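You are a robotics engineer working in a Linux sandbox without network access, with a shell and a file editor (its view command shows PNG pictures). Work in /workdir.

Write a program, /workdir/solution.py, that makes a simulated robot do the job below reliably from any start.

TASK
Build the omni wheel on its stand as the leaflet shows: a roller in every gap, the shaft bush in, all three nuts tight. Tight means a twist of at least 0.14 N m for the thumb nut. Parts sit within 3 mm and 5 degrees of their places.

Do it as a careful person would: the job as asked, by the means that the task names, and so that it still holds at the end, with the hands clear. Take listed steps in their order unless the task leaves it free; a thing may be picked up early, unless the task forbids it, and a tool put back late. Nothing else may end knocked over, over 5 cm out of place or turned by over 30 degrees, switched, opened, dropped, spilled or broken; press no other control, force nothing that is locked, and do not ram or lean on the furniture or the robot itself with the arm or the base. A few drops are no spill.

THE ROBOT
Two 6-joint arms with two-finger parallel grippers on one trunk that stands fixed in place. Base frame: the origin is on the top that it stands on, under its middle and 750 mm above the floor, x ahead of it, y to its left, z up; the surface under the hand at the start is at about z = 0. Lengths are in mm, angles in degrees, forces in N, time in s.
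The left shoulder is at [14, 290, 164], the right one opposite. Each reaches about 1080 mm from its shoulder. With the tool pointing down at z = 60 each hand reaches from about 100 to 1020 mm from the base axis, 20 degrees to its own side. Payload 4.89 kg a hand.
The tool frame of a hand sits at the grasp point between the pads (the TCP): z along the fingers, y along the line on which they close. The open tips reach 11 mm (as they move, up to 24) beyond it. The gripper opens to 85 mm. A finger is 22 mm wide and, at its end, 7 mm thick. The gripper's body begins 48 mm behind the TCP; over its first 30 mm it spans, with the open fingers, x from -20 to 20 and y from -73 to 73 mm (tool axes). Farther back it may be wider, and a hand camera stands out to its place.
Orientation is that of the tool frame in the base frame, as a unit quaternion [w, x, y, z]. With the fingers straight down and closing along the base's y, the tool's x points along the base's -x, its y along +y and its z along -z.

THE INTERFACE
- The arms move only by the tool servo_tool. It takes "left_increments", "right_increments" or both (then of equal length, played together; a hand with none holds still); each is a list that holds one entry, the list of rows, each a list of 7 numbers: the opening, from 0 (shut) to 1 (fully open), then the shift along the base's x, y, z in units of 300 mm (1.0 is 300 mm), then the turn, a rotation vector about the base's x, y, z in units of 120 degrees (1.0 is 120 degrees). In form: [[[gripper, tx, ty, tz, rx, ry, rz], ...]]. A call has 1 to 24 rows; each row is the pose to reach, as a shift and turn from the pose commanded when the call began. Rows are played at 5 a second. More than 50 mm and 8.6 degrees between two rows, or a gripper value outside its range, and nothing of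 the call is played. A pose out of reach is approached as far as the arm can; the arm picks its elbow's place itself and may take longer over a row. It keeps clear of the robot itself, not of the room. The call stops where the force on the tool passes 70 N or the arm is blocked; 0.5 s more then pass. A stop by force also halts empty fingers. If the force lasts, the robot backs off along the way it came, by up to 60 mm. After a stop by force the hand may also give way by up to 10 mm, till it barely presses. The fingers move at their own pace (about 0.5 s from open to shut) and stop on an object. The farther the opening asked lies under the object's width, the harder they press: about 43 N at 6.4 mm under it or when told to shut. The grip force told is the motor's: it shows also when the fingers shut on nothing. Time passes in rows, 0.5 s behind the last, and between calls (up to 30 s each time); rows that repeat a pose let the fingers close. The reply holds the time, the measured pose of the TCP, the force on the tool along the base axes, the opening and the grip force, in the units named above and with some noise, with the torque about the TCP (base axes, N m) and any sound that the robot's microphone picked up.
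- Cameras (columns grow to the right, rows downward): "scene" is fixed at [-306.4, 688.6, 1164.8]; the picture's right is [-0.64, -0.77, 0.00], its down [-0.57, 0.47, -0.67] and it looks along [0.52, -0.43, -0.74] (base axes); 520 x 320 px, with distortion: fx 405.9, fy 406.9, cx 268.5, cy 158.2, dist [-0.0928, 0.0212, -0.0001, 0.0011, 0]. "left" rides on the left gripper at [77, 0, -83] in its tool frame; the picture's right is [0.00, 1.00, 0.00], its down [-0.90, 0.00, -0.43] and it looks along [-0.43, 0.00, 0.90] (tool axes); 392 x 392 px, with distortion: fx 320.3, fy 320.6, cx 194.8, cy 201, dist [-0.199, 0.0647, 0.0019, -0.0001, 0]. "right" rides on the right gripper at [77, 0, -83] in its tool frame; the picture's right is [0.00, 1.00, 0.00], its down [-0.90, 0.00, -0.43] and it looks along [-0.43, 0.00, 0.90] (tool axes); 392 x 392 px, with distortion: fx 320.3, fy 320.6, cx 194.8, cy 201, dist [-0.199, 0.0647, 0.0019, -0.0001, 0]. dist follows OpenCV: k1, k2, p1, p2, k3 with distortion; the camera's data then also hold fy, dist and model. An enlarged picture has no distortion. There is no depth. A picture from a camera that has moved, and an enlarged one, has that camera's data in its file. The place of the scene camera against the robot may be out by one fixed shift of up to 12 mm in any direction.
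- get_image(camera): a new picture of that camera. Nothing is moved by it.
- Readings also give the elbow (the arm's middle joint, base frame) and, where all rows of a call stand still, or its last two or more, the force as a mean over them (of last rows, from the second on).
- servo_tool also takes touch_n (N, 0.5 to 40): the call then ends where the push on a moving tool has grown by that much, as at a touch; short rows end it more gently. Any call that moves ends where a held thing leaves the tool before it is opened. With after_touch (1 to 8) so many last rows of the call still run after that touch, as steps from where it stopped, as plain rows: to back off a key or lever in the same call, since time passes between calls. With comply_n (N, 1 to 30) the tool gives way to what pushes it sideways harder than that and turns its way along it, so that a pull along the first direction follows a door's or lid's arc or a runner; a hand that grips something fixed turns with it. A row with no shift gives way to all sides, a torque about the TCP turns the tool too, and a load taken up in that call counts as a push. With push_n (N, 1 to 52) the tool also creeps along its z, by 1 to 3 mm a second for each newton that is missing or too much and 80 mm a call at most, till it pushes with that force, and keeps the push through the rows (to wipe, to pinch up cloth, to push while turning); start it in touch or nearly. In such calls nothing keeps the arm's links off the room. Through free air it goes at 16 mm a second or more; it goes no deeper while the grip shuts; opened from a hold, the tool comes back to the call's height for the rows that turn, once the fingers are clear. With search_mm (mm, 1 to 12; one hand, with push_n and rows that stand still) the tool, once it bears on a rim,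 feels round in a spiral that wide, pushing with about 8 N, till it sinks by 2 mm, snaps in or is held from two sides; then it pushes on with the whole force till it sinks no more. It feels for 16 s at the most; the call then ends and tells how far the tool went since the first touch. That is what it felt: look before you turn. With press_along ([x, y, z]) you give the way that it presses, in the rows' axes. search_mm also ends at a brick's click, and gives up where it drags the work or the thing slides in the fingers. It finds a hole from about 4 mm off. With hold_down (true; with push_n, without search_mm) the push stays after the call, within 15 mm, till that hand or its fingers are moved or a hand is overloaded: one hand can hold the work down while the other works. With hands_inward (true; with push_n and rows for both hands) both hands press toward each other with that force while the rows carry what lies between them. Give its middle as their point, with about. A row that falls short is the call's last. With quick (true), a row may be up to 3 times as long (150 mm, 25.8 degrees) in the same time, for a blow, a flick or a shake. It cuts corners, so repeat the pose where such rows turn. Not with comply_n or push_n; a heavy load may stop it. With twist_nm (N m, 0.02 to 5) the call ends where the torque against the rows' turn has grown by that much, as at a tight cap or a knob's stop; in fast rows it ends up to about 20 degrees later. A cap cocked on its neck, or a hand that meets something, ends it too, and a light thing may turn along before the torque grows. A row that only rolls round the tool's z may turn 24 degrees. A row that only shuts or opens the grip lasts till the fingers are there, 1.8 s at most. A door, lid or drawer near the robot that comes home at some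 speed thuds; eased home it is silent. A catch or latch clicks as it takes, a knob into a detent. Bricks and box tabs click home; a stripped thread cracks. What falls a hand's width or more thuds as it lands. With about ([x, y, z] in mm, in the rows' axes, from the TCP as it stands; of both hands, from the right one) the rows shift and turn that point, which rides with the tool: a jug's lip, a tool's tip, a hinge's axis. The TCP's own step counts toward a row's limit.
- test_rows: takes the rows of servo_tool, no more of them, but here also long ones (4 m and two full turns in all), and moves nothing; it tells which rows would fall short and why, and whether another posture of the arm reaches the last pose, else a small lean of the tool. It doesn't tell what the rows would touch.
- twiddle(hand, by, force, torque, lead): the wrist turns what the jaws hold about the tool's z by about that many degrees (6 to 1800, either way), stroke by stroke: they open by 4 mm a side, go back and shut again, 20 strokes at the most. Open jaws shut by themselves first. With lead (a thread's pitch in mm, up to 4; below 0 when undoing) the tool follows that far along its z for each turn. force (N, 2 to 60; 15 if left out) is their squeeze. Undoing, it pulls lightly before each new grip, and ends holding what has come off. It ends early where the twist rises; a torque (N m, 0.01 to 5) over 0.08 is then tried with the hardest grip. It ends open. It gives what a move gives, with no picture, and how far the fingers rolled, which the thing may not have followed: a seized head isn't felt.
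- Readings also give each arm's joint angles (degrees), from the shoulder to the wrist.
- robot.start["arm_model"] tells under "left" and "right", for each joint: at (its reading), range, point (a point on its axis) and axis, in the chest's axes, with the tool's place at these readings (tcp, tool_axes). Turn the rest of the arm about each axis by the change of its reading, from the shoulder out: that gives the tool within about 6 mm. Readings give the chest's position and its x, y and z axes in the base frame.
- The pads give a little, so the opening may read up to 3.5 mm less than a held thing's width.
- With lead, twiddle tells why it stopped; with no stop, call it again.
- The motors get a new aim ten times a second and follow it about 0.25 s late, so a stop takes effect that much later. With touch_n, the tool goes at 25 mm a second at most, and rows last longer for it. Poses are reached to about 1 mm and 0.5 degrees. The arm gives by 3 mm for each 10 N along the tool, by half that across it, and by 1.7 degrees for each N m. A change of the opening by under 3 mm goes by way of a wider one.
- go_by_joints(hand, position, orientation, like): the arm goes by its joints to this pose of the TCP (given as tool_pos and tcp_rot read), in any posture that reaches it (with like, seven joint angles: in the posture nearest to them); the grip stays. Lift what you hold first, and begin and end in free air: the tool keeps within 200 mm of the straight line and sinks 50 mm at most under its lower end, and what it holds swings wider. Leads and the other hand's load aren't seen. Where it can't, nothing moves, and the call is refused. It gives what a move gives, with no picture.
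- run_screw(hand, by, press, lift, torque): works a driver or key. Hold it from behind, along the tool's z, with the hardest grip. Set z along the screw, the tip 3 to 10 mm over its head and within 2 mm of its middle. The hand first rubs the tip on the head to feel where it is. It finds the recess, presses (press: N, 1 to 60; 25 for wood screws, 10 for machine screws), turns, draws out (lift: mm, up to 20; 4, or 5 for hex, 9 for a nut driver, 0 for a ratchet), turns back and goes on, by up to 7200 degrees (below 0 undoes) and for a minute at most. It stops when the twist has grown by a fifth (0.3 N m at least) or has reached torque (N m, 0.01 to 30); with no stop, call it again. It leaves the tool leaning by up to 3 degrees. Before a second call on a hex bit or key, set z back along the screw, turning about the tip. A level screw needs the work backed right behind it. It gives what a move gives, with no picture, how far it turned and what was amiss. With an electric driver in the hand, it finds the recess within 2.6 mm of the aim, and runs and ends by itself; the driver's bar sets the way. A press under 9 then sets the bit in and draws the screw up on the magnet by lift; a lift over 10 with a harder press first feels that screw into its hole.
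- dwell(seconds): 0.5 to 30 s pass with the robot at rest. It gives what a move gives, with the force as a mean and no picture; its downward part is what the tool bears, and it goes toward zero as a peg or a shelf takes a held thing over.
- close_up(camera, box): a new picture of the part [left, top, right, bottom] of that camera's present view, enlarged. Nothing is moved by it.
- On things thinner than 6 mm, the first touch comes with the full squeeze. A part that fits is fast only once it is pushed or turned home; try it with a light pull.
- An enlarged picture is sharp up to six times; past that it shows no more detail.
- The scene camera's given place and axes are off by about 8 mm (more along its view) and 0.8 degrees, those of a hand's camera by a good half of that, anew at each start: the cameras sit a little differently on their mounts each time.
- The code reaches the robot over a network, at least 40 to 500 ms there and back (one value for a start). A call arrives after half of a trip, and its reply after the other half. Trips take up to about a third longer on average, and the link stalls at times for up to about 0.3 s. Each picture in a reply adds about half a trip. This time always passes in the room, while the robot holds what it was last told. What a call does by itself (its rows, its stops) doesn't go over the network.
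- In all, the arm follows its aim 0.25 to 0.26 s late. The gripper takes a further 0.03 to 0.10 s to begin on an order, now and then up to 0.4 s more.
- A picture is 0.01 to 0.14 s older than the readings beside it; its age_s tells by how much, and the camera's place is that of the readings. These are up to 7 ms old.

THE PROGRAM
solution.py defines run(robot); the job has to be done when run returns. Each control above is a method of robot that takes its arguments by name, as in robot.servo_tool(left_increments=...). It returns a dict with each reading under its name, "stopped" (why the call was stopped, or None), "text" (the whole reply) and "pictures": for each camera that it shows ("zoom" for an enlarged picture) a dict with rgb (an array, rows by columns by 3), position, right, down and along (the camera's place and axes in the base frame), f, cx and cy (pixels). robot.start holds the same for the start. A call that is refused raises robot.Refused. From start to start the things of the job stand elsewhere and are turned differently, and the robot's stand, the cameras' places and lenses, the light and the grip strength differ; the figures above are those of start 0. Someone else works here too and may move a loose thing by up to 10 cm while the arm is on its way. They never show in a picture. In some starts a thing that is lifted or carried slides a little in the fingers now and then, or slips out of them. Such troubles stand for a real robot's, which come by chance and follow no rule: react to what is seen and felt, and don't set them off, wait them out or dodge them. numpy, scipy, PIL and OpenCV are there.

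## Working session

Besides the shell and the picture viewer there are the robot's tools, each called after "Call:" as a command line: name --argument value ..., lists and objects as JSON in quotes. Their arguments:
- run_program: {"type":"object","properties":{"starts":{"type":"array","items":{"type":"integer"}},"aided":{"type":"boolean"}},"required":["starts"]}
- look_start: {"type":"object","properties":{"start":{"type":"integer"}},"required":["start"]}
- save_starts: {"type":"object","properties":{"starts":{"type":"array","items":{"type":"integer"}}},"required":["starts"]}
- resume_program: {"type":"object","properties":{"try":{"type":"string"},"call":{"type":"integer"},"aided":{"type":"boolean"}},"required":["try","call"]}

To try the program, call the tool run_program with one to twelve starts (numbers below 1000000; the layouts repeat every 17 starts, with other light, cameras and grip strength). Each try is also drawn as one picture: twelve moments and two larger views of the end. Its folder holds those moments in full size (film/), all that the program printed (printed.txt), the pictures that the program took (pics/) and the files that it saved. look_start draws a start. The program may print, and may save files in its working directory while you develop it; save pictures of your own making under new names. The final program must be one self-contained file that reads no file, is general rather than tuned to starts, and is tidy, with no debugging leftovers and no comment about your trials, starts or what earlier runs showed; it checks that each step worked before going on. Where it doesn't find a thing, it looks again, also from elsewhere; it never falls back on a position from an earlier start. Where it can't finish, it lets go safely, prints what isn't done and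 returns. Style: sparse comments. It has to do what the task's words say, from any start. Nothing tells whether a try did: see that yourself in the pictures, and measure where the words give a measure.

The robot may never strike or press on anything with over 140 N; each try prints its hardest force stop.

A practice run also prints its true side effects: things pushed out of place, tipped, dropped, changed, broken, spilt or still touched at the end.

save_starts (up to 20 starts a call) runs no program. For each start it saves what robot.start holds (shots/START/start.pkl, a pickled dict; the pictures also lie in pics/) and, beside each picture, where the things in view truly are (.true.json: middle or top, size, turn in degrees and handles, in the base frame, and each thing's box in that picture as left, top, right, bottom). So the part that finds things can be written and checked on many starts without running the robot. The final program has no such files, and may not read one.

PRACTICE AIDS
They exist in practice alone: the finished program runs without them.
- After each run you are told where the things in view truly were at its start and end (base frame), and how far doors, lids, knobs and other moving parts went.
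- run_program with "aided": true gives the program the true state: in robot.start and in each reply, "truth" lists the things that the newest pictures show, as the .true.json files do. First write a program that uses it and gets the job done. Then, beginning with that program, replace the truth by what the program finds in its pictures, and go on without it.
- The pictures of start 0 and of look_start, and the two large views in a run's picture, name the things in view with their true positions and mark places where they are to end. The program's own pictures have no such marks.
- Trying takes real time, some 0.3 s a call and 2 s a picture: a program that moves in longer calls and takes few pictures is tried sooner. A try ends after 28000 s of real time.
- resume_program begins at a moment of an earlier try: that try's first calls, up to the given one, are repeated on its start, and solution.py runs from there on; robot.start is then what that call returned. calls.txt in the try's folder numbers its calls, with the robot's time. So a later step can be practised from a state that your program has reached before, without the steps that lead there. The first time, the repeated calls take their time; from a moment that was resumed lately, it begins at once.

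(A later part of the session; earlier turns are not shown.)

View /tmp/s.png

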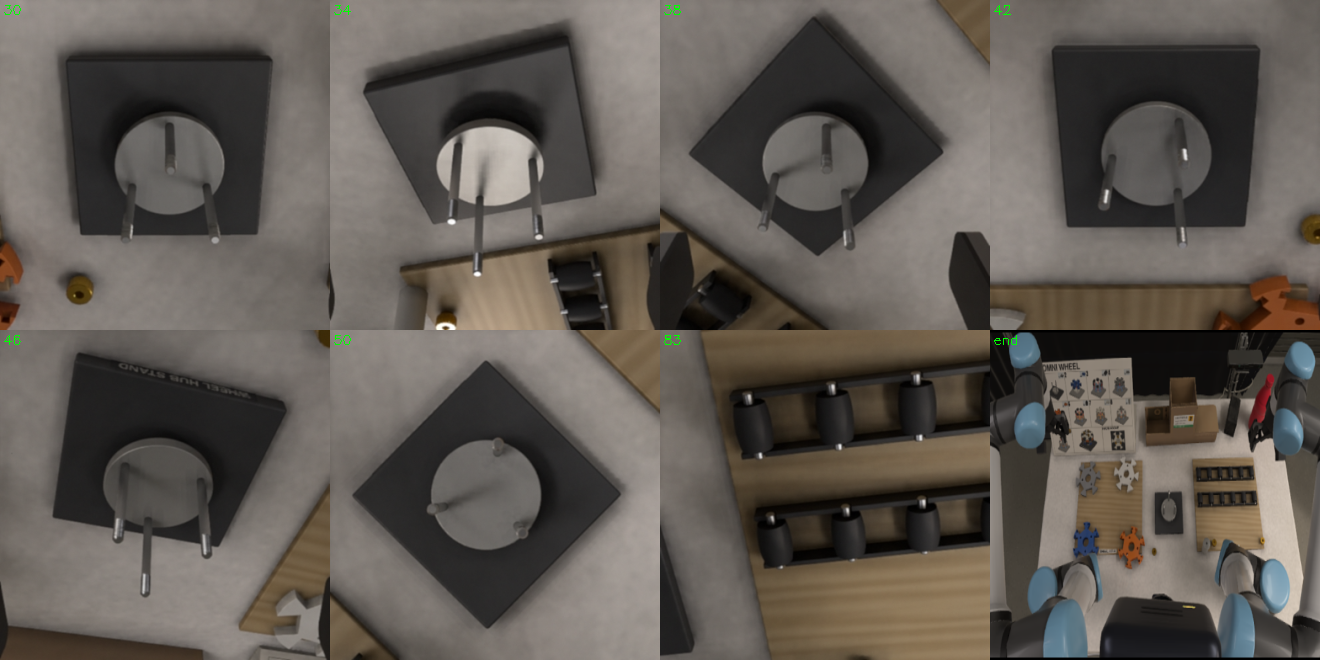

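```bash
cd /workdir/dev && wc -l src/*.py && cat src/f_job.py
```

```text
  128 src/a_geometry.py
  211 src/b_shapes.py
  281 src/c_vision.py
  153 src/d_table.py
  234 src/e_arm.py
   88 src/e_grasps.py
  541 src/f_job.py
 1636 total
# ---------------------------------------------------------------- finding the parts

ORDER = [BLUE] + 6 * [ROLLER] + [GREY, ORANGE] + 6 * [ROLLER] + [WHITE, BUSH] + 3 * [NUT]
AREA = (90, 660, -660, 660)
SURE = 0.45
NEAR = 10
TIGHT = 0.14


def table_white(views):
    pixels = np.vstack([view.image[::4, ::4].reshape(-1, 3) for view in views])
    level = pixels.min(1)
    return np.median(pixels[level > np.percentile(level, 65)], 0)


class Scout:
    """Looks for the stand and the parts, and keeps the table's map."""

    def __init__(self, arms, table):
        self.arms, self.table = arms, table
        self.views, self.stand = [], None

    def arm_for(self, place):
        """The arm that serves this place; the other one gets out of the way."""
        arm, other = self.arms if place[1] > self.stand[1, 3] + 100 else self.arms[::-1]
        other.park()
        return arm

    def overview(self, rows=(290, 460), columns=(40, 240, 450)):
        self.views = []
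        for arm, other in itertools.permutations(self.arms):
            other.park()
            views = []
            for index, y in enumerate(columns):
                for x in rows[::(-1) ** (index + 1)]:
                    arm.move(rise(max(0, 330 - arm.aim[2, 3])) @ arm.aim, view_pose((x, arm.sign * y - 25, 0), 450, 0, 0))
                    views.append(arm.photograph())
            arm.white = table_white(views)
            self.views += views

    def begin(self):
        for rows in ((290, 460), (210, 380)):
            self.overview(rows)
            for _, guess in sweep(self.views, STAND, (150, 550, -250, 250))[:2]:
                stands = [self.calibrate(arm, guess) for arm in self.arms]
                if all(stand is not None for stand in stands):
                    return self.map_table(stands)
        raise Failed('the stand was not found')

    def calibrate(self, arm, guess):
        """Finds the camera's true place on the hand, and the stand's pose, from views all round the stand."""
        middle, views, shifts = guess[:3, 3], [], []
        heading = arm.heading(tool_pose(middle, 0))
        for yaw, pitch, reach in ((-135, 25, 320), (-60, 42, 300), (0, 25, 250), (135, 25, 320), (60, 42, 300),
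                                  (0, 0, 330)):
            if arm.go(view_pose(middle, reach, heading + yaw, pitch)):
                views.append(arm.photograph(middle, 98))
                arm.play([arm.aim])
                shifts.append((views[-1].tool - arm.pose)[:3, 3])
        arm.park()
        for reach in (20, 10, 30) if len(views) > 2 else ():
            arm.error = frame()
            stand, _ = fit_with_camera(views, STAND, guess, reach)
            stand = max((stand @ spin(yaw) for yaw in (0, 90, 180, 270)),
                        key=lambda pose: sum(agreement(view, STAND, pose) for view in views))
            stand, score = fit_with_camera(views, STAND, stand, 2)
            if score > SURE:
                arm.shift(np.median(shifts, 0), 0)
                return stand
        arm.error = frame()
        return None

    def map_table(self, stands):
        self.stand = levelled(np.mean(stands, 0))
        self.stand[2, 3] = FLANGE_TOP
        for arm, stand in zip(self.arms, stands):
            arm.shift(*2 * [(self.stand - stand)[:3, 3]])
        self.table.built.append(Item(STAND, self.stand))
        self.table.chart(self.views)
        for shape in (BLUE, ORANGE, WHITE, GREY, NUT, ROLLER, BUSH):
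            y = self.stand[1, 3]
            side = (y - 60, AREA[3]) if isinstance(shape, Plate) else (AREA[2], y + 130)
            poses = self.spot(shape, self.views, AREA[:2] + side) + [None] * ORDER.count(shape)
            self.table.loose += [Item(shape, pose) for pose in poses[:ORDER.count(shape)]]
            self.table.refresh()

    def spot(self, shape, views, area):
        """Poses of such parts that are not yet in the map, likeliest first."""
        finds = [(score, pose) for score, pose in sweep(views, shape, area) if self.table.overlap(shape, pose) < 0.25]
        ranked = []
        for score, pose in finds[:80]:
            near = [view for view in nearest_views(views, pose[:, 3])
                    if view.shows(at(pose, shape.edges[:, :3])).mean() > 0.7]
            if near:
                pose, _ = fit(near, shape, pose, 2, (3, 3, 3, 3, 3, 9))
                for part in filter(None, (shape, shape.marks)):
                    score += max(0.15, np.mean([agreement(view, part, pose) for view in near]))
                ranked.append((score - self.table.overlap(shape, pose), pose))
        return [pose for _, pose in distinct_finds(ranked, max(17, 0.9 * shape.radius))]

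    def survey(self, arm, place, radius, pitches=(0, 25)):
        views = []
        for pitch in pitches:
            views.append(arm.look(place, radius, pitch, views[-1:]))
        return views

    def examine(self, shape, place, spread):
        """Looks for a part near the place from two sides; returns its pose, the agreement and the arm that looked."""
        heights = place[2] + np.arange(-12, 13, 3)
        if spread > NEAR:
            heights = np.arange(8, 122 if norm((place - self.stand[:3, 3])[:2]) < 150 else 62, 4)
            place = np.r_[place[:2], heights.mean()]
        arm = self.arm_for(place)
        views = self.survey(arm, place, shape.radius + spread + 4)
        finds = search(views, shape, place, spread, heights, shape.attitudes, 400)
        finds = (find for find in finds if self.table.overlap(shape, find[1]) < 0.4)
        return *recognise(views, shape, finds, self.table.around(place, shape.radius + 1.5 * spread)), arm

    def guesses(self, item):
        """Places where the item may lie, each with a spread, from its last place to all over the table."""
        if item.pose is not None:
            yield item.pose[:3, 3], NEAR
        if item.place is not None:
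            place = item.place * (1, 1, 0) + 20 * UP
            yield place, 45
            with contextlib.suppress(Again):
                views = self.survey(self.arm_for(place), place, 200)
                for pose in self.spot(item.shape, views, place[:2].repeat(2) + (-160, 160, -160, 160))[:2]:
                    yield pose[:3, 3], 30
        for rows, columns in (((290, 460), (40, 240, 450)), ((210, 370, 520), (10, 160, 340, 520))):
            self.overview(rows, columns)
            for pose in self.spot(item.shape, self.views, AREA)[:4]:
                yield pose[:3, 3], 30
            for place in at(self.stand, ring((0, 0, 0), 60, 4)[:, :3]):
                yield place, 50

    def locate(self, item):
        """Measures the item's pose from near; returns the arm that saw it."""
        self.table.refresh(item)
        for place, spread in self.guesses(item):
            with contextlib.suppress(Again):
                pose, score, arm = self.examine(item.shape, place, spread)
                if spread > NEAR and score > 0.3:
                    pose, score, arm = self.examine(item.shape, pose[:3, 3], NEAR)
                if score > SURE:
                    item.pose, item.place = unrolled(item.shape, pose), pose[:3, 3]
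                    self.table.refresh(item)
                    return arm
        raise Failed(f'no {item.shape.name} was found')

    def look_round(self, arm, item):
        """Finds out better how high the clutter near the item is."""
        self.table.carve(self.survey(arm, item.place, 220, (0, 25, 25)))
        self.table.refresh(item)


# ---------------------------------------------------------------- the job

class Job:
    def __init__(self, robot):
        self.robot, self.table = robot, Table()
        self.arms = [Arm(robot, side, self.table) for side in ('left', 'right')]
        self.scout = Scout(self.arms, self.table)

    def build(self):
        self.scout.begin()
        for shape in ORDER[len(self.table.built) - 1:]:
            item, seat = next(item for item in self.table.loose if item.shape is shape), self.seat(shape)
            self.persist(item, lambda: self.install(item, seat))
            self.table.loose.remove(item)
            self.table.built.append(item)
            self.table.refresh()
        for nut in self.table.built[-3:-1]:
            self.persist(nut, lambda: self.tighten(self.scout.arm_for(nut.place), nut.pose))

    def persist(self, item, step):
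        for _ in range(10):
            try:
                return step()
            except (Again, self.robot.Refused) as trouble:
                print(f'{item.shape.name}: {trouble}; trying again')
                if isinstance(trouble, Lost):
                    item.pose, item.place = None, trouble.place
                self.empty_hands(item)
        raise Failed(f'the {item.shape.name} could not be fitted')

    def withdraw(self):
        """Lets go and takes both hands away from the work."""
        self.table.refresh()
        for arm in self.arms:
            try:
                if arm.opening < arm.width - 1.5:
                    self.release(arm)
                arm.park()
            except (Again, self.robot.Refused) as trouble:
                print(f'the {arm.side} arm is not parked: {trouble}')

    def seat(self, shape):
        """Where the next part of this shape belongs."""
        stand, built = self.scout.stand, self.table.built
        top = [item for item in built if not isinstance(item.shape, Round)][-1]
        count = sum(item.shape is shape for item in built)
        level = rise(top.pose[2, 3] - FLANGE_TOP) @ stand
        if shape is ROLLER:
            gap = top.pose @ spin(top.shape.first_gap + 60 * count)
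            return unrolled(shape, gap @ frame((ROLLER_CIRCLE, 0, -ROLLER_SINK), (90, 0, 0)))
        if shape is NUT:
            return level @ frame(STUDS[count] + NUT.half * UP)
        return level @ rise(12 - BUSH.half if shape is BUSH else shape.thickness)

    def install(self, item, seat):
        """Brings the item to its seat, by way of other places if it lies awkwardly."""
        for _ in range(9):
            arm = self.scout.locate(item)
            if self.at_seat(item, seat) or self.bring(arm, item, seat):
                break
        else:
            raise Failed(f'the {item.shape.name} lies where it cannot be gripped')
        item.pose, item.place = seat, seat[:3, 3]
        if item.shape is BUSH:
            self.press(arm, at(seat, (0, 0, BUSH.half)))
        if item.shape is NUT:
            self.run_down(arm, seat)
            self.tighten(arm, seat)
        self.check_seated(arm, item, seat)

    def at_seat(self, item, seat):
        """Whether the item is seated, or lacks only being pushed or screwed down."""
        over = np.clip((item.pose - seat)[2, 3], 0, {BUSH: 15, NUT: 8}.get(item.shape, 0))
        off, turned = misfit(item.shape, item.pose, rise(over) @ seat)
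        return off < (5 if item.shape is NUT else 2.2) and turned < (20 if item.shape is NUT else 4)

    def bring(self, arm, item, seat):
        """Takes the item one move nearer to its seat; tells whether it is there now."""
        plan = self.plan(arm, item, seat)
        if plan is None:
            self.scout.look_round(arm, item)
            plan = self.plan(arm, item, seat)
        if plan is None:
            self.shove(arm, item)
            return False
        grasp, goal, tool = plan
        self.pick(arm, item, grasp)
        if goal is seat:
            self.insert(arm, seat, tool)
        else:
            self.set_down(arm, item, goal, tool)
        return goal is seat

    # planning

    def plan(self, arm, item, seat):
        """A grasp, a goal for the item and the tool's pose there. The goal is the seat or a place to grip it anew."""
        @functools.cache
        def reachable(grasp):
            tool = item.pose @ grasp.tool
            return arm.route(tool @ rise(-30), [tool, rise(25) @ tool]) is not None

        holds = self.holds(arm, item.shape, item.pose, -15)
        for goal in self.goals(arm, item, seat) if holds else ():
            for grasp, tool in self.puts(arm, item.shape, holds, goal, goal is seat):
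                if reachable(grasp):
                    return grasp, goal, tool
        return None

    def holds(self, arm, shape, pose, ease):
        """The grasps with which a part in this pose can be taken, as (cost, grasp), best first."""
        found = []
        for grasp in grasps(shape):
            tool = pose @ grasp.tool
            if lean_of(tool) < 52 and arm.ease(tool) > ease and all(
                    self.table.clearance(tool @ rise(-back), grasp.width + extra) > -0.3
                    for back in (0, 12, 30) for extra in (0, 12)):
                cramped = self.table.headroom(tool, grasp.width + 12) < 0
                found.append((grasp.cost + arm.effort(tool) + 15 * cramped, grasp))
        return sorted(found, key=lambda hold: hold[0])

    def puts(self, arm, shape, holds, goal, mounting):
        """The holds that can put the part at the goal, as (grasp, the tool's pose there), best first."""
        def options():
            for cost, grasp in holds:
                for same in shape.alike if grasp.mounts or not mounting else ():
                    tool = goal @ same @ grasp.tool
                    if lean_of(tool) < (5 if shape is ROLLER and mounting else 47) and arm.ease(tool) > 5:
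                        yield cost + arm.effort(tool), grasp, tool

        for _, grasp, tool in sorted(itertools.islice(options(), 700), key=lambda option: option[0]):
            if mounting or self.table.clearance(tool, grasp.width + 6) > 0:
                yield grasp, tool

    def goals(self, arm, item, seat):
        """The seat, then resting poses that are one move away from it, then those that are two, and so on."""
        yield seat
        goals = [seat]
        rests = ((rest, self.holds(arm, item.shape, rise(-2.5) @ rest, 15)) for rest in self.rests(arm, item))
        while goals:
            near, far = [], []
            for rest, holds in rests:
                if any(put for goal in goals for put in self.puts(arm, item.shape, holds, goal, goal is seat)):
                    near.append(rest)
                    yield rest
                else:
                    far.append((rest, holds))
            goals, rests = near[:4], far

    def rests(self, arm, item):
        """Poses at a few free places in which the item can be put down, the most useful first."""
        shape = item.shape
        spots = [(3 * min(room, 60) + 2 * min(room_above, 170) - norm(place - item.place), frame(place))
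                 for place, room, room_above in self.table.free_spots()
                 if room > max(30, shape.radius + 10) and arm.ease(tool_pose(place + 30 * UP, 0)) > 40
                 and arm.sign * (place[1] - self.scout.stand[1, 3] - 100) > 30]
        for _, spot in distinct_finds(spots, 70)[:4]:
            yaws = arm.heading(spot @ DOWN) - arm.sign * np.array([20, 60, -20, 100, -60, 140, -120])
            attitudes = [spin(yaw) @ frame(turn=(0, 90, 0)) for yaw in yaws]
            if shape is not ROLLER:
                attitudes = shape.level[::5] if isinstance(shape, Plate) else [UPRIGHT, *attitudes, INVERTED]
            for attitude in attitudes:
                rest = rise(3 - shape.lowest(attitude)) @ spot @ attitude
                if max(misfit(shape, item.pose, rest)) > 30:
                    yield rest

    # handling

    def pick(self, arm, item, grasp):
        shape = item.shape
        arm.opening = grasp.width + 12
        arm.reach(item.pose @ grasp.tool @ rise(-30))
        view = arm.photograph(item.place, shape.radius + 10)
        pose, score = fit([view], shape, item.pose, 2, (2, 2, 0.3, 2, 2, 2), others=self.table.around(item.place, 20))
        if score < 0.8 * SURE or distance(pose, item.pose) > 3:
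            raise Again('it has been moved')
        item.pose = nudged(item.pose, (pose - item.pose)[:3, 3])
        tool = item.pose @ grasp.tool
        arm.move(tool @ rise(-20))
        if arm.move(tool, pace=5, touch_n=6) and distance(arm.pose, tool) > 2:
            arm.move(tool @ rise(-30))
            raise Again('the fingers met something')
        arm.grip(grasp.width - 9)
        if abs(arm.width - grasp.width) > 3:
            arm.grip(grasp.width + 12)
            arm.move(tool @ rise(-30))
            raise Again('the fingers missed it')
        arm.load, arm.source = Item(shape, inv(arm.pose) @ item.pose), tool
        arm.lift(25)

    def measure_load(self, arm):
        """Finds how the load sits in the fingers, where it may have slid."""
        shape = arm.load.shape
        view = arm.photograph((arm.pose @ arm.load.pose)[:3, 3], shape.radius + 10)
        expected = view.tool @ arm.load.pose
        best = fit([view], shape, expected, 2, (2, 2, 0.03, 0.5, 0.5, 0.5), view.pose)
        if best[1] < 0.65 or distance(best[0], expected) > 2:
            pads = rise(tip_reach(arm.width) - 3)
            for turn, x, z in itertools.product((0, 12, -12), (0, 5, -5), (0, 4, -4, 8)):
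                guess = view.tool @ pads @ frame((x, 0, z), (0, turn, 0)) @ inv(pads) @ arm.load.pose
                found = fit([view], shape, guess, 2.5, (4, 1, 4, 1, 8, 1), view.tool)
                best = max(best, found, key=lambda result: result[1])
        if best[1] < SURE:
            raise Again('it does not show in the fingers')
        arm.load.pose = inv(view.tool) @ best[0]

    def lower(self, arm, goal, tool, entry, slack):
        """Lowers the load to the goal, feeling for the way in at the height entry above it."""
        arm.reach(rise(entry + 12) @ aligned(tool, arm.load, goal))
        for offset in np.vstack([np.zeros((2, 3)), ring((0, 0, 0), 1.2, 6)[:, :3]]):
            self.measure_load(arm)
            tool = frame(offset) @ aligned(tool, arm.load, goal)
            stop = rise(np.clip(0.7 - self.table.finger_room(tool, arm.width + 6), 0, 8)) @ tool
            arm.move(rise(entry + 4) @ tool)
            if not arm.move(stop, pace=3, touch_n=6) or arm.pose[2, 3] - tool[2, 3] < slack:
                return
            arm.move(rise(entry + 8) @ tool, pace=14)
        raise Again('it does not go in')

    def release(self, arm, gap=7):
        arm.grip(arm.width + gap)
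        arm.move(arm.aim @ rise(-12), rise(25) @ arm.aim @ rise(-12), pace=14)

    def insert(self, arm, seat, tool):
        shape = arm.load.shape
        if shape is NUT:
            return self.start_nut(arm, seat, tool)
        if shape is ROLLER:
            self.lower(arm, seat, tool, 16, 2)
        elif shape is BUSH:
            self.lower(arm, seat, tool, 60, 12)
        else:
            self.lower(arm, seat, tool, STUD_TOP - seat[2, 3] + shape.thickness, 8)
        return self.release(arm)

    def press(self, arm, place):
        """Pushes down on a place with shut fingers."""
        tool = tool_pose(place + tip_reach(0) * UP, arm.yaw)
        arm.reach(rise(25) @ tool)
        arm.grip(0)
        arm.move(rise(-8) @ tool, pace=3, touch_n=15)
        arm.move(rise(35) @ tool, pace=14)
        arm.grip(50)

    def shove(self, arm, item):
        """Pushes an item that cannot be gripped toward free room with shut fingers."""
        table, points, options = self.table, at(item.pose, item.shape.skin[::7]), []
        low, high = table.room(points[:, 2].min() + 4), table.room(60)
        leans = np.vstack([np.zeros(3), ring((0, 0, 0), 25, 6)[:, :3]])
        for way in ring((0, 0, 0), 1, 24, -7.5, 352.5)[:, :3]:
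            if min(table.above(points + along * way, table.heights) for along in range(14, 45, 4)) < -3:
                continue
            behind, goal = ((points - item.place) @ way).min() - 15, item.place + 35 * way
            cell = table.cells(goal)
            room = min(low[cell], 40) + 0.5 * min(high[cell], 110) + min(arm.ease(tool_pose(goal, 0)), 20)
            for turn, lean in itertools.product(range(0, 360, 90), leans):
                tool = frame(item.place, lean) @ tool_pose(tip_reach(0) * UP, heading_of(way) + turn)
                path = [frame((behind + along) * way) @ tool for along in range(0, 41, 8)]
                lift = max(0, 1 - min(table.clearance(pose, 0) for pose in path + [path[0] @ rise(-40)]))
                bite = points[:, 2].max() - item.place[2] - lift
                if bite > 2 and min(arm.ease(path[0]), arm.ease(path[-1])) > -10:
                    cost = arm.effort(path[-1]) - room - 3 * min(bite, 6)
                    options.append((cost, rise(lift) @ path[0], rise(lift) @ path[-1]))
        for _, start, end in sorted(options, key=lambda option: option[0])[:20]:
            arm.opening = 0
            if arm.go(start @ rise(-40), [start, end]):
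                if not arm.move(start, pace=5, touch_n=4):
                    arm.move(end, pace=4, touch_n=6)
                item.pose, item.place = None, item.place + 0.8 * (arm.pose - start)[:3, 3]
                arm.move(arm.aim @ rise(-40))
                return
        raise Again('it can be neither gripped nor pushed')

    def set_down(self, arm, item, goal, tool):
        arm.reach(rise(20) @ aligned(tool, arm.load, goal))
        self.measure_load(arm)
        tool = aligned(tool, arm.load, goal)
        arm.move(rise(8) @ tool)
        arm.move(rise(-4) @ tool, pace=2, touch_n=2)
        item.pose, item.place = goal, goal[:3, 3]
        self.release(arm, 12)

    def empty_hands(self, item):
        """Puts back what a hand still holds."""
        for arm in self.arms:
            try:
                if arm.load:
                    if not arm.go(rise(25) @ arm.source):
                        arm.move(rise(80) @ arm.aim, rise(150) @ arm.source, rise(25) @ arm.source)
                    arm.move(arm.source, pace=3, touch_n=4)
                    self.release(arm, 12)
            except Lost as loss:
                item.pose, item.place = None, loss.place

    def check_seated(self, arm, item, seat):
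        shape, place = item.shape, seat[:3, 3]
        views = [arm.photograph(place, shape.radius + 10)]
        views.append(arm.look(place, shape.radius + 10, 0, views))
        others = self.table.around(place, shape.radius)
        pose, _ = fit(views, shape, seat, 2, (5, 5, 5, 2, 2, 2), others=others)
        off, turned = misfit(shape, pose, seat)
        if np.mean([agreement(view, shape, pose, others) for view in views]) < 0.5 or off > 2.7 or turned > 4.7:
            raise Again('it is not seated')
        if isinstance(shape, Plate):
            item.pose = rise(seat[2, 3] - pose[2, 3]) @ levelled(pose)

    # nuts

    def start_nut(self, arm, seat, tool):
        """Sets the nut on its stud and turns it till the thread has caught."""
        self.lower(arm, rise(5.5) @ seat, tool, 6.5, 3.5)
        angles = np.arange(8, arm.yaw - arm.heading(arm.aim) + 155, 8)
        arm.play([seat @ spin(-angle) @ inv(seat) @ arm.aim for angle in angles], twist_nm=0.12)

    def stroke(self, arm, nut, hold, first, last, opening, twist):
        """Grips the nut anew at the yaw first and turns it toward last; tells whether the twist was reached.

        nut is the place on the nut's axis at the TCP's height, and hold the TCP's distance from that axis.
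        """
        def arc(start, end):
            yaws = np.linspace(start, end, int(abs(end - start) / (8.2 if hold else 22.5)) + 2)
            return [frame(nut) @ spin(yaw) @ frame((hold, 0, 0)) @ DOWN for yaw in yaws]

        arm.grip(NUT.width + 7, 1)
        arm.play(arc(arm.yaw, first))
        arm.grip(opening, 1)
        return 'torque grew' in arm.play(arc(first, last)[1:], twist_nm=twist) and arm.width > NUT.width - 3

    def run_down(self, arm, seat):
        """Spins the nut down by its top with long strokes, the finger tips just over the bush's head."""
        nut = seat[:3, 3] + (5.7 + tip_reach(NUT.width)) * UP
        heading = arm.heading(tool_pose(nut, 0))
        arm.grip(NUT.width + 10, 1)
        if distance(arm.aim, frame(nut)) > 12:
            arm.reach(tool_pose(nut + 20 * UP, heading))
        arm.move(tool_pose(nut, arm.yaw), pace=5, touch_n=6)
        for count in range(12):
            stiff = self.stroke(arm, nut, 0, heading + 155, heading - 155, NUT.width - 2.5, 0.12)
            if (stiff or count >= 5) and self.nut_height(arm, seat) < 2.7:
                arm.grip(NUT.width + 7, 1)
                return arm.lift(12)
        self.release(arm)
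        raise Again('it does not run down')

    def nut_height(self, arm, seat):
        view = arm.photograph(seat[:3, 3] + 3 * UP, 28)
        found = [fit([view], NUT, rise(height) @ seat, 2, (0.02, 0.02, 5, 0.1, 0.1, 0.1)) for height in (0, 3, 6)]
        pose, score = max(found, key=lambda result: result[1])
        if score < SURE:
            self.release(arm)
            raise Again('it is not on the stud')
        return (pose - seat)[2, 3]

    def tighten(self, arm, seat):
        """Turns the nut tight with short strokes, the pads low on it and set outward to clear the bush."""
        nut = seat[:3, 3] + (tip_reach(NUT.width) - 2.5) * UP
        heading, outward = arm.heading(tool_pose(nut, 0)), heading_of((seat - self.scout.stand)[:, 3])
        middle = heading + wrapped(outward - heading, 180)
        hold = 6 * np.cos(np.radians(middle - outward))
        start = frame(nut) @ spin(middle) @ frame((hold, 0, 0)) @ DOWN
        arm.opening = NUT.width + 7
        arm.reach(rise(22) @ start)
        if arm.move(start, pace=5, touch_n=6) and distance(arm.pose, start) > 2:
            arm.lift(25)
            raise Again('the fingers met something')
        stroke = functools.partial(self.stroke, arm, nut, hold, middle + 32, middle - 32, 0)
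        # A weak grip slips on the knurl, so the margin is given up if it cannot be had.
        reached = (twist for twist in 14 * [1.3 * TIGHT] + 10 * [1.1 * TIGHT] if stroke(twist))
        tight = len(list(itertools.islice(reached, 2))) == 2
        if tight and not stroke(1.8 * TIGHT):
            stroke(1.8 * TIGHT)
        self.release(arm)
        if not tight:
            raise Again('it does not get tight')


def run(robot):
    job = Job(robot)
    try:
        job.build()
        print('The wheel is built.')
    except (Failed, Again, robot.Refused) as trouble:
        missing = [shape.name for shape in ORDER[max(0, len(job.table.built) - 1):]]
        print(f'Not finished: {trouble}. Still to do: {", ".join(missing) or "checking the nuts"}.')
    job.withdraw()
```

```bash
cd /workdir/dev && cat src/e_grasps.py
```

```text
# ---------------------------------------------------------------- ways to hold the parts

def lean_of(tool):
    return np.degrees(np.arccos(np.clip(-tool[2, 2], -1, 1)))


def unrolled(shape, pose):
    """The pose without a slight tilt; a turned part is also rolled about its axis so that its y lies level."""
    tilt = tilt_of(pose)
    if isinstance(shape, Plate):
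        return levelled(pose) if tilt < 0.8 else pose
    if abs(wrapped(tilt, 90)) < max(2.5, 60 / shape.radius):
        tilt -= wrapped(tilt, 90)
    return frame(pose[:3, 3]) @ spin(heading_of(pose[:3, 2])) @ frame(turn=(0, tilt, 0))


class Grasp:
    """A hold on a part. tips is the pose of the closed finger tips in the part's frame."""

    def __init__(self, tips, width, cost, mounts):
        self.tool = tips @ rise(-tip_reach(width))
        self.width, self.cost, self.mounts = width, cost, mounts


def plate_grasps(plate):
    """On the floors of two opposite gaps, the leaning finger in the middle of the gap."""
    for gap, lean, less in itertools.product(range(6), (0, 12, -12, 22, -22, 30, -30, 36, -36), (0, 2)):
        dip = 11 * np.sin(np.radians(abs(lean)))
        depth = min(2 + 0.35 * plate.thickness, plate.thickness - 2 - dip) - less
        aside = (depth + dip) * np.tan(np.radians(lean)) / 2
        tips = spin(plate.first_gap + 60 * gap + 90) @ frame((-aside, 0, -depth), (0, lean, 0)) @ DOWN
        yield Grasp(tips, plate.width, 10 * less, True)


def side_grasps(shape, heights, mounts):
    """Across a turned part at these heights along its axis; mounts tells from height and pitch if it can be fitted so."""
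    levels = np.arange(-shape.half, shape.half, 0.5)
    radii = np.interp(levels, *shape.profile.T)
    for height, pitch, beyond in itertools.product(heights, range(-165, 181, 15), (0, 3, 6)):
        sine = np.sin(np.radians(abs(pitch)))
        tips = frame((-np.sign(pitch) * beyond, 0, height), (0, pitch, 0)) @ DOWN
        x, _, z = at(inv(tips), np.outer(levels, UP)).T
        between = radii * ((np.abs(x) < 10) & (z < -1.5))
        touched = between > max(0, between.max() - 0.8)
        if touched.sum() > 6 and between.max() > 0.4 * shape.width and (sine > 0.6 or not beyond):
            cost = 3 * max(0, 6 + z[touched].min()) + max(0, 16 - touched.sum()) + 0.5 * abs(height) * sine
            for roll in Round.alike:
                yield Grasp(roll @ tips, 2 * between.max(), cost, mounts(height, abs(pitch)))


def end_grasps(width, depths, mounts=False):
    """On the end faces of a turned part, the tips at these depths beyond its axis."""
    along_axis = frame(turn=(0, 90, 0)) @ spin(90)
    for roll, (rank, depth) in itertools.product(ROLLER.alike, enumerate(depths)):
        yield Grasp(roll @ along_axis @ rise(depth), width, 15 * (rank + (not mounts)), mounts)


@functools.cache
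def grasps(shape):
    if shape is ROLLER:
        return [*end_grasps(30, (-4, -5.5), True), *side_grasps(shape, (0,), lambda height, pitch: False)]
    if shape is BUSH:
        return [*end_grasps(62, (5,)),
                *side_grasps(shape, (22, 0, -15), lambda height, pitch: height > 19 and pitch < 35)]
    if shape is NUT:
        return [*end_grasps(15, (6, 0)),
                *side_grasps(shape, (-1, 1.5, -5, 6), lambda height, pitch: abs(height) < 2 and pitch == 0)]
    return list(plate_grasps(shape))


def aligned(tool, load, goal):
    """The tool pose near this one at which the load lies at the goal."""
    held = tool @ load.pose
    if isinstance(load.shape, Plate):
        turn = min((turn_of(goal @ same @ inv(held)) for same in Plate.alike), key=norm)
    else:
        turn = swing(held[:3, 2], goal[:3, 2] * np.sign(goal[:3, 2] @ held[:3, 2]))
    tool = nudged(tool, turn=turn)
    return nudged(tool, (goal - tool @ load.pose)[:3, 3])


def misfit(shape, pose, goal):
    """How far a part is from the goal, in mm and in degrees."""
    if isinstance(shape, Plate):
        return distance(pose, goal), min(norm(turn_of(goal @ same @ inv(pose))) for same in shape.alike)
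    return distance(pose, goal), min(angle_between(pose[:3, 2], (goal @ same)[:3, 2]) for same in shape.alike)
```

```bash
cd /workdir/dev && cat src/e_arm.py src/d_table.py
```

```text
# ---------------------------------------------------------------- the arms

DOWN = frame(turn=(0, 180, 0))
OPEN = 85.0


def tool_pose(place, yaw):
    """Fingers straight down, the camera looking toward the heading yaw."""
    return frame(place) @ spin(yaw) @ DOWN


def view_pose(target, reach, yaw, pitch):
    """The tool pose at which the camera looks at the target, pitch degrees off straight down."""
    camera = spin(yaw) @ frame(turn=(0, 25.5 - pitch, 0)) @ DOWN @ CAMERA
    camera[:3, 3] = target - reach * camera[:3, 2]
    return camera @ inv(CAMERA)


class Lost(Again):
    """The held part has left the fingers."""

    def __init__(self, place):
        super().__init__('it slipped out')
        self.place = place


class Arm:
    """One arm with its gripper and its camera.

    pose is the measured pose of the tool and aim the commanded one; load is the held Item, posed in the tool frame.
    """

    def __init__(self, robot, side, table):
        self.robot, self.side, self.table = robot, side, table
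        self.sign = 1 if side == 'left' else -1
        self.base = np.array(robot.start['arm_model'][side]['point'][0]) + robot.start['chest position']
        self.first_picture = robot.start['pictures'].get(side)
        self.error, self.white = np.eye(4), np.full(3, 180.0)
        self.camera_shift, self.tool_shift = np.zeros(3), np.zeros(3)
        self.opening, self.load, self.source = OPEN, None, None
        self.read(robot.start)
        self.aim, self.scatter, self.doubt = self.pose, 1.0, 1.0

    def read(self, reply):
        w, x, y, z = reply[self.side + '_tcp_rot']
        self.pose = frame(reply[self.side + '_tool_pos'] + self.tool_shift)
        self.pose[:3, :3] = Rotation.from_quat([x, y, z, w]).as_matrix()
        self.width = reply[self.side + '_width']
        self.force = np.array(reply[self.side + '_ft_force'])
        self.torque = np.array(reply[self.side + '_wrist_torque'])
        return reply['text'] if reply['stopped'] or 'out of reach' in reply['text'] else ''

    def shift(self, tool, camera):
        """Corrects the places that the robot tells for the tool and for the camera."""
        self.tool_shift, self.camera_shift = self.tool_shift + tool, self.camera_shift + camera
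        self.pose, self.aim = frame(tool) @ self.pose, frame(tool) @ self.aim

    # reach

    def heading(self, pose):
        """The direction in which the arm points at this tool pose."""
        out = at(pose, (0, 0, -242)) - self.base
        return heading_of(out) + self.sign * np.degrees(np.arcsin(min(1, 134 / norm(out[:2]))))

    def ease(self, pose):
        """Roughly how far this tool pose is from the arm's limits and from its own body."""
        plane = spin(self.heading(pose))[:3, :3]
        wrist = at(pose, (0, 0, -242)) - self.base
        link = unit(np.cross(pose[:3, 2], plane[:, 1]))
        stretch = norm(((wrist - 100 * link) @ plane)[::2])
        body = norm(((at(pose, (0, 0, -70)) - self.base) @ plane)[::2])
        roll = abs(heading_of(-link @ pose[:3, :3]))
        return min(stretch - 160, 790 - stretch, body - 174, norm(wrist[:2]) - 165, 10 * (167 - roll))

    def effort(self, pose):
        """How awkward a tool pose is."""
        x, y, yaw = self.angles(pose)
        return np.hypot(x, y) + 0.15 * abs(yaw - self.heading(pose)) + 2 * max(0, 15 - self.ease(pose))

    def angles(self, pose):
        """The tool's lean, as a turn, and its yaw, counted so that the last joint stays in range."""
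        lean = swing(-UP, pose[:3, 2])
        heading = self.heading(pose)
        yaw = heading_of(-(frame(turn=-lean) @ pose)[:3, 0])
        return np.array([lean[0], lean[1], heading + wrapped(yaw - heading)])

    @property
    def yaw(self):
        return self.angles(self.aim)[2]

    def between(self, start, end, shares):
        a, b = self.angles(start), self.angles(end)
        poses = []
        for share in shares:
            x, y, yaw = a + share * (b - a)
            poses.append(frame(start[:3, 3] + share * (end - start)[:3, 3], (x, y, 0)) @ spin(yaw) @ DOWN)
        return poses

    def way(self, start, end, pace):
        """Rows from start to end, at most pace mm apart, that speed up and slow down."""
        turn = np.abs(self.angles(end) - self.angles(start))
        rows = max(distance(start, end) / pace, (turn[2] + norm(turn[:2])) / 8)
        for count in itertools.count(1):
            speed = np.minimum(1, 0.5 * np.minimum(np.arange(count) + 1, np.arange(count, 0, -1)))
            if speed.sum() >= rows:
                return self.between(start, end, speed.cumsum() / speed.sum())

    def route(self, target, then=()):
        """Waypoints of a low, free way to the target from which the poses then are in reach too; or None."""
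        load = at(self.load.pose, self.load.shape.skin[::29]) if self.load else np.empty((0, 3))

        def outward(pose):
            out = (pose[:3, 3] - self.base) * (1, 1, 0)
            return nudged(pose, unit(out) * max(0, 360 - norm(out)))

        def passing(stops):
            return [pose for a, b in zip(stops, stops[1:]) for pose in self.way(a, b, 12)]

        def raised(leg):
            needed = [pose[2, 3] + 12 - room for pose in passing(leg)
                      if (room := self.table.headroom(pose, self.width, load)) < 10]
            return [rise(max(0, max(needed, default=0) - pose[2, 3])) @ pose for pose in leg]

        for stops in ([self.aim, target], [self.aim, outward(self.aim), outward(target), target]):
            stops = [pose for leg in zip(stops, stops[1:]) for pose in raised(leg)] + [target]
            poses = passing([self.aim] + stops + list(then))
            if min(map(self.ease, poses)) > min(-20, self.ease(self.aim) - 1):
                chosen = [poses[i] for i in np.unique(np.linspace(0, len(poses) - 1, 21).astype(int))]
                if 'short' not in self.robot.test_rows(**self.rows([*chosen, target, *then]))['text']:
                    return stops
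        return None

    # motion

    def rows(self, poses):
        rows, last = [], np.zeros(3)
        for pose in poses:
            turn = turn_of(pose @ inv(self.aim))
            last = min(turn, turn - 360 * unit(turn), key=lambda option: norm(option - last))
            rows.append(np.r_[self.opening / OPEN, (pose - self.aim)[:3, 3] / 300, last / 120].tolist())
        return {self.side + '_increments': [rows]}

    def play(self, poses, **options):
        """Goes through the poses; where a touch or the like stops it, returns what the robot told."""
        for first in range(0, len(poses), 24):
            chunk = poses[first:first + 24]
            stopped = self.read(self.robot.servo_tool(**self.rows(chunk), **options))
            self.follow(chunk, stopped)
            if self.load and (self.width < self.opening + 1.5 or 'left the tool' in stopped):
                here = np.argmin([distance(self.pose, pose) for pose in poses])
                place, self.load = (poses[max(0, here - 3)] @ self.load.pose)[:3, 3], None
                raise Lost(place)
            if stopped:
                return stopped
        return ''

    def follow(self, poses, stopped):
        """Keeps aim in step with the pose that the robot holds as commanded.

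        The arm strays from that pose by chance, the more the faster it went; scatter and doubt are the relative
        variances of this straying and of the aim.
        """
        for step in map(distance, [self.aim, *poses], poses):
            self.scatter += 0.4 * (step > 0.5) * (1 + (step / 13) ** 2 - self.scatter)
        end = poses[-1]
        travel, miss, twist = (end - self.aim)[:3, 3], (self.pose - end)[:3, 3], turn_of(self.pose @ inv(end))
        if "row's line" in stopped:
            end = nudged(end, unit(travel) * (unit(travel) @ miss))
        elif stopped or norm(miss) > 3.5 * self.scatter ** 0.5 + 0.4 * norm(self.force) or norm(twist) > 2.5:
            end, self.doubt = self.pose, self.scatter
        elif norm(travel) > 5 and norm(self.force) < 3:
            gain = self.doubt / (self.doubt + self.scatter)
            end, self.doubt = nudged(end, gain * miss, gain * twist), (1 - gain) * self.doubt + 0.005
        self.aim = end

    def move(self, *targets, pace=44, **options):
        legs = [(a, b) for a, b in zip((self.aim,) + targets, targets) if not np.allclose(a, b, atol=1e-3)]
        return self.play([pose for a, b in legs for pose in self.way(a, b, pace)] + [targets[-1]], **options)

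    def lift(self, height):
        self.move(rise(height) @ self.aim, pace=14)

    def go(self, target, then=()):
        """Travels to the target if there is a way; tells whether there was one."""
        stops = self.route(target, then)
        if stops is None:
            return False
        if self.move(*stops, pace=26 if self.load else 44) or distance(self.aim, target) > 8:
            self.lift(20)
            raise Again('the arm was held up')
        return True

    def reach(self, target):
        if not self.go(target):
            raise Again('the arm finds no way')

    def park(self):
        home = tool_pose((360, self.sign * 400, 320), 0)
        if distance(self.aim, home) > 120 and not self.go(home):
            self.move(rise(max(0, 320 - self.aim[2, 3])) @ self.aim, home)

    def grip(self, opening, rows=3):
        self.opening, self.load = float(np.clip(opening, 0, OPEN)), None
        self.play([self.aim] * rows)

    # pictures

    def photograph(self, target=None, radius=None):
        """The whole picture, or an enlarged one of a ball round the target."""
        if target is None:
            return View(self.robot.get_image(camera=self.side)['pictures'][self.side], self, self.width)
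        lens = View(self.first_picture, self, self.width)
        local = at(inv(self.pose @ CAMERA @ self.error), target)
        size = np.array(lens.image.shape[1::-1])
        half = np.clip(lens.focal[0] * radius / local[2], size.min() / 12, size.min() / 2)
        middle = np.clip(lens.pixels(local), half, size - half)
        box = np.rint(np.r_[middle - half, middle + half]).astype(int).tolist()
        return View(self.robot.close_up(camera=self.side, box=box)['pictures']['zoom'], self, self.width)

    def look(self, target, radius, pitch=25, unlike=()):
        """A picture of the target from a place in reach, and from another side than the views unlike."""
        options, self.opening = [], OPEN
        for back, turn, slant in itertools.product((0, 60, 130, 220), range(-140, 141, 35), (0, 12, 25, 38)):
            pose = view_pose(target, 175 + radius + back, self.yaw + turn, slant)
            eye = at(pose, CAMERA[:3, 3])
            if all(angle_between(eye - target, view.eye - target) > 23 for view in unlike):
                cost = back + 0.6 * abs(turn) + 2 * abs(slant - pitch) + 300 * self.table.hides(target, eye)
                options.append((cost, pose))
        for _, pose in sorted(options, key=lambda option: option[0]):
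            if self.ease(pose) > 0 and self.table.headroom(pose, self.opening) > 15 and self.go(pose):
                return self.photograph(target, radius)
        raise Again('no view of it')


# ---------------------------------------------------------------- what stands on the table

class Item:
    """A part, its pose if that is known, and the place where it last was."""

    def __init__(self, shape, pose):
        self.shape, self.pose = shape, pose
        self.place = None if pose is None else pose[:3, 3]


def box_points(low, high, pitch):
    """Points on the faces of a box."""
    points = lattice(*[np.linspace(a, b, int(np.ceil((b - a) / pitch)) + 1) for a, b in zip(low, high)]).reshape(-1, 3)
    return points[box_depth(points, np.array(low), np.array(high)) < 1e-6]


@functools.cache
def hand_points(width):
    """Points in the tool frame on the fingers, and on the rest of the hand."""
    pad, back, links = finger_boxes(width)
    fingers = np.vstack([box_points(*pad, 3.8), box_points(*back, 4.5)])
    rest = np.vstack([box_points(*links, 10), box_points((-20, 0, -100), (20, 73, -48), 13),
                      box_points((-54, 0, -118), (92, 18, -84), 13), box_points((-36, 0, -200), (36, 38, -100), 18)])
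    return [np.vstack([half, half * (1, -1, 1)]) for half in (fingers, rest)]


class Table:
    """The loose parts, the wheel so far, and a map of how high things stand."""
    CELL, TALL = 2.0, 270.0
    GRID = lattice(np.arange(-100, 780, CELL), np.arange(-740, 740, CELL), [0])[:, :, 0]

    def __init__(self):
        self.loose, self.built = [], []
        self.floor = np.zeros(self.GRID.shape[:2], np.float32)
        self.clutter = self.floor.copy()
        self.refresh()

    def cells(self, points):
        index = np.rint((points[..., :2] - self.GRID[0, 0, :2]) / self.CELL).astype(int)
        return tuple(np.moveaxis(np.clip(index, 0, np.array(self.floor.shape) - 1), -1, 0))

    @classmethod
    def disc(cls, radius):
        size = 2 * round(radius / cls.CELL) + 1
        return cv2.getStructuringElement(cv2.MORPH_ELLIPSE, (size, size))

    def chart(self, views):
        """Notes the boards, the rails on the right one, and how high all else may reach."""
        seen, wooden = 0, 0
        for view in views:
            shown = view.shows(self.GRID[::2, ::2] + 8 * UP).repeat(2, 0).repeat(2, 1)
            seen, wooden = seen + shown, wooden + shown * (wood(*view.tint(view.sample(self.GRID + 8 * UP))) - 0.5)
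        self.floor[:] = 0
        for side in (1, -1):
            board = self.find_board(wooden / np.maximum(seen, 1), side)
            board, _ = fit(nearest_views(views, board[:, 3]), BOARD, board, 5, (9, 9, 0.01, 0.01, 0.01, 5))
            local = at(inv(board), self.GRID) * (1, 1, 0)
            self.floor[BOARD.depth(local - UP) > 0] = 8
            for x0, x1, y0, y1, height in BOARD.rails if side < 0 else ():
                self.floor[box_depth(local, np.array([x0, y0, -9]), np.array([x1, y1, 9])) > -1] = 8 + height
        off_boards = cv2.dilate(self.floor, self.disc(4)) == 0
        self.clutter[:] = self.TALL * (off_boards & (self.GRID[..., 0] > 150))
        self.carve(views)
        self.refresh()

    def carve(self, views):
        """Lowers the clutter to the height from which some picture shows bare table behind it."""
        masks = []
        for view in views:
            r, g, b = view.tint(view.image)
            printed = cv2.morphologyEx(g, cv2.MORPH_BLACKHAT, np.ones((7, 7))) > 0.09 * g
            bare = ((neutral(r, g, b) > 0.7) & (g > 0.42) & ~printed).astype(np.uint8)
            for finger in np.split(hand_points(round(view.width))[0], 2):
                cv2.fillConvexPoly(bare, cv2.convexHull(view.project(at(view.tool, finger)).astype(np.int32)), 0)
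            patches, _ = ndimage.label(ndimage.binary_erosion(bare, iterations=2))
            masks.append(((np.bincount(patches.flat)[patches] > 0.04 * patches.size) & (patches > 0)).astype(np.uint8))
        heights, hidden = 0, True
        for height in np.arange(0, self.TALL, 15):
            for view, mask in zip(views, masks):
                hidden = hidden & (view.sample(self.GRID[::2, ::2] + height * UP, mask) == 0)
            heights = heights + 15 * hidden
        self.clutter[:] = np.minimum(self.clutter, heights.repeat(2, 0).repeat(2, 1))

    def find_board(self, wooden, side):
        steps = np.arange(-220, 221, self.CELL)
        found = []
        for yaw in range(-30, 31, 2):
            inside = (BOARD.size - np.abs(at(spin(-yaw), lattice(steps, steps, [0])[:, :, 0])))[..., :2].min(2)
            scores = cv2.filter2D(wooden, -1, np.sign(inside) * (np.abs(inside) < 14)) * (side * self.GRID[..., 1] > 0)
            found.append((scores.max(), frame(self.GRID.reshape(-1, 3)[scores.argmax()] + 8 * UP) @ spin(yaw)))
        return max(found, key=lambda find: find[0])[1]

    def refresh(self, without=None):
        """Draws the height maps anew, leaving one item out."""
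        heights, covered = self.floor.copy(), np.zeros(self.floor.shape, np.uint8)
        placed = [item for item in self.loose + self.built if item.pose is not None]
        self.mapped = [item for item in placed if item is not without]
        for item in placed:
            points = at(item.pose, item.shape.skin)
            covered[self.cells(points)] = 1
            if item is not without:
                np.maximum.at(heights, self.cells(points), points[:, 2])
        self.clutter[cv2.dilate(covered, self.disc(6)) > 0] = 0
        broad = cv2.morphologyEx(self.clutter, cv2.MORPH_OPEN, self.disc(14)) > 0
        self.heights = np.maximum(heights, self.clutter * broad)
        # The pale leaflet shows only by its drawings, so narrow gaps in the clutter are closed.
        joined = cv2.morphologyEx(self.clutter * broad, cv2.MORPH_CLOSE, np.ones((1, 61)))
        self.padded = cv2.dilate(np.maximum(self.heights, joined), self.disc(6))

    def clearance(self, tool, width):
        """How far the hand could sink from here before it came too near something."""
        return min(self.finger_room(tool, width), self.above(at(tool, hand_points(round(width))[1]), self.padded) - 2)

    def finger_room(self, tool, width):
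        return self.above(at(tool, hand_points(round(width))[0]), self.heights)

    def headroom(self, tool, width, load=np.empty((0, 3))):
        """Like clearance, with more room to the sides and with the points of a load."""
        fingers, rest = hand_points(round(width))
        return self.above(at(tool, np.vstack([fingers[::3], rest, load])), self.padded)

    def above(self, points, heights):
        return (points[:, 2] - heights[self.cells(points)]).min()

    def hides(self, target, eye):
        return self.above(target + np.outer(np.arange(14, 200, 3), unit(eye - target)), self.heights) < 0

    def overlap(self, shape, pose):
        """How much of a part in this pose would lie inside other things."""
        points = at(pose, shape.skin[::17])
        inside = np.zeros(len(points), bool)
        for other, other_pose in self.around(pose[:3, 3], shape.radius):
            inside |= other.depth(at(inv(other_pose), points)) > -1
        return inside.mean() + 0.2 * (self.heights[self.cells(points)] > 110).mean()

    def around(self, place, reach):
        """The shapes and poses of the mapped items within reach of a place."""
        return [(item.shape, item.pose) for item in self.mapped
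                if norm(item.pose[:3, 3] - place) < reach + item.shape.radius]

    def room(self, height):
        """For each cell, the distance to the nearest thing that is higher than this."""
        return ndimage.distance_transform_edt(self.heights <= height) * self.CELL

    def free_spots(self):
        """Places on the table and the boards, each with the level room round it and the way to anything tall."""
        room = sum(ndimage.distance_transform_edt(self.heights == height) for height in (0, 8)) * self.CELL
        places = lattice(range(200, 501, 20), range(-560, 561, 20), [0]).reshape(-1, 3)
        cells = self.cells(places)
        places[:, 2] = self.heights[cells]
        return zip(places, room[cells], self.room(40)[cells])
```

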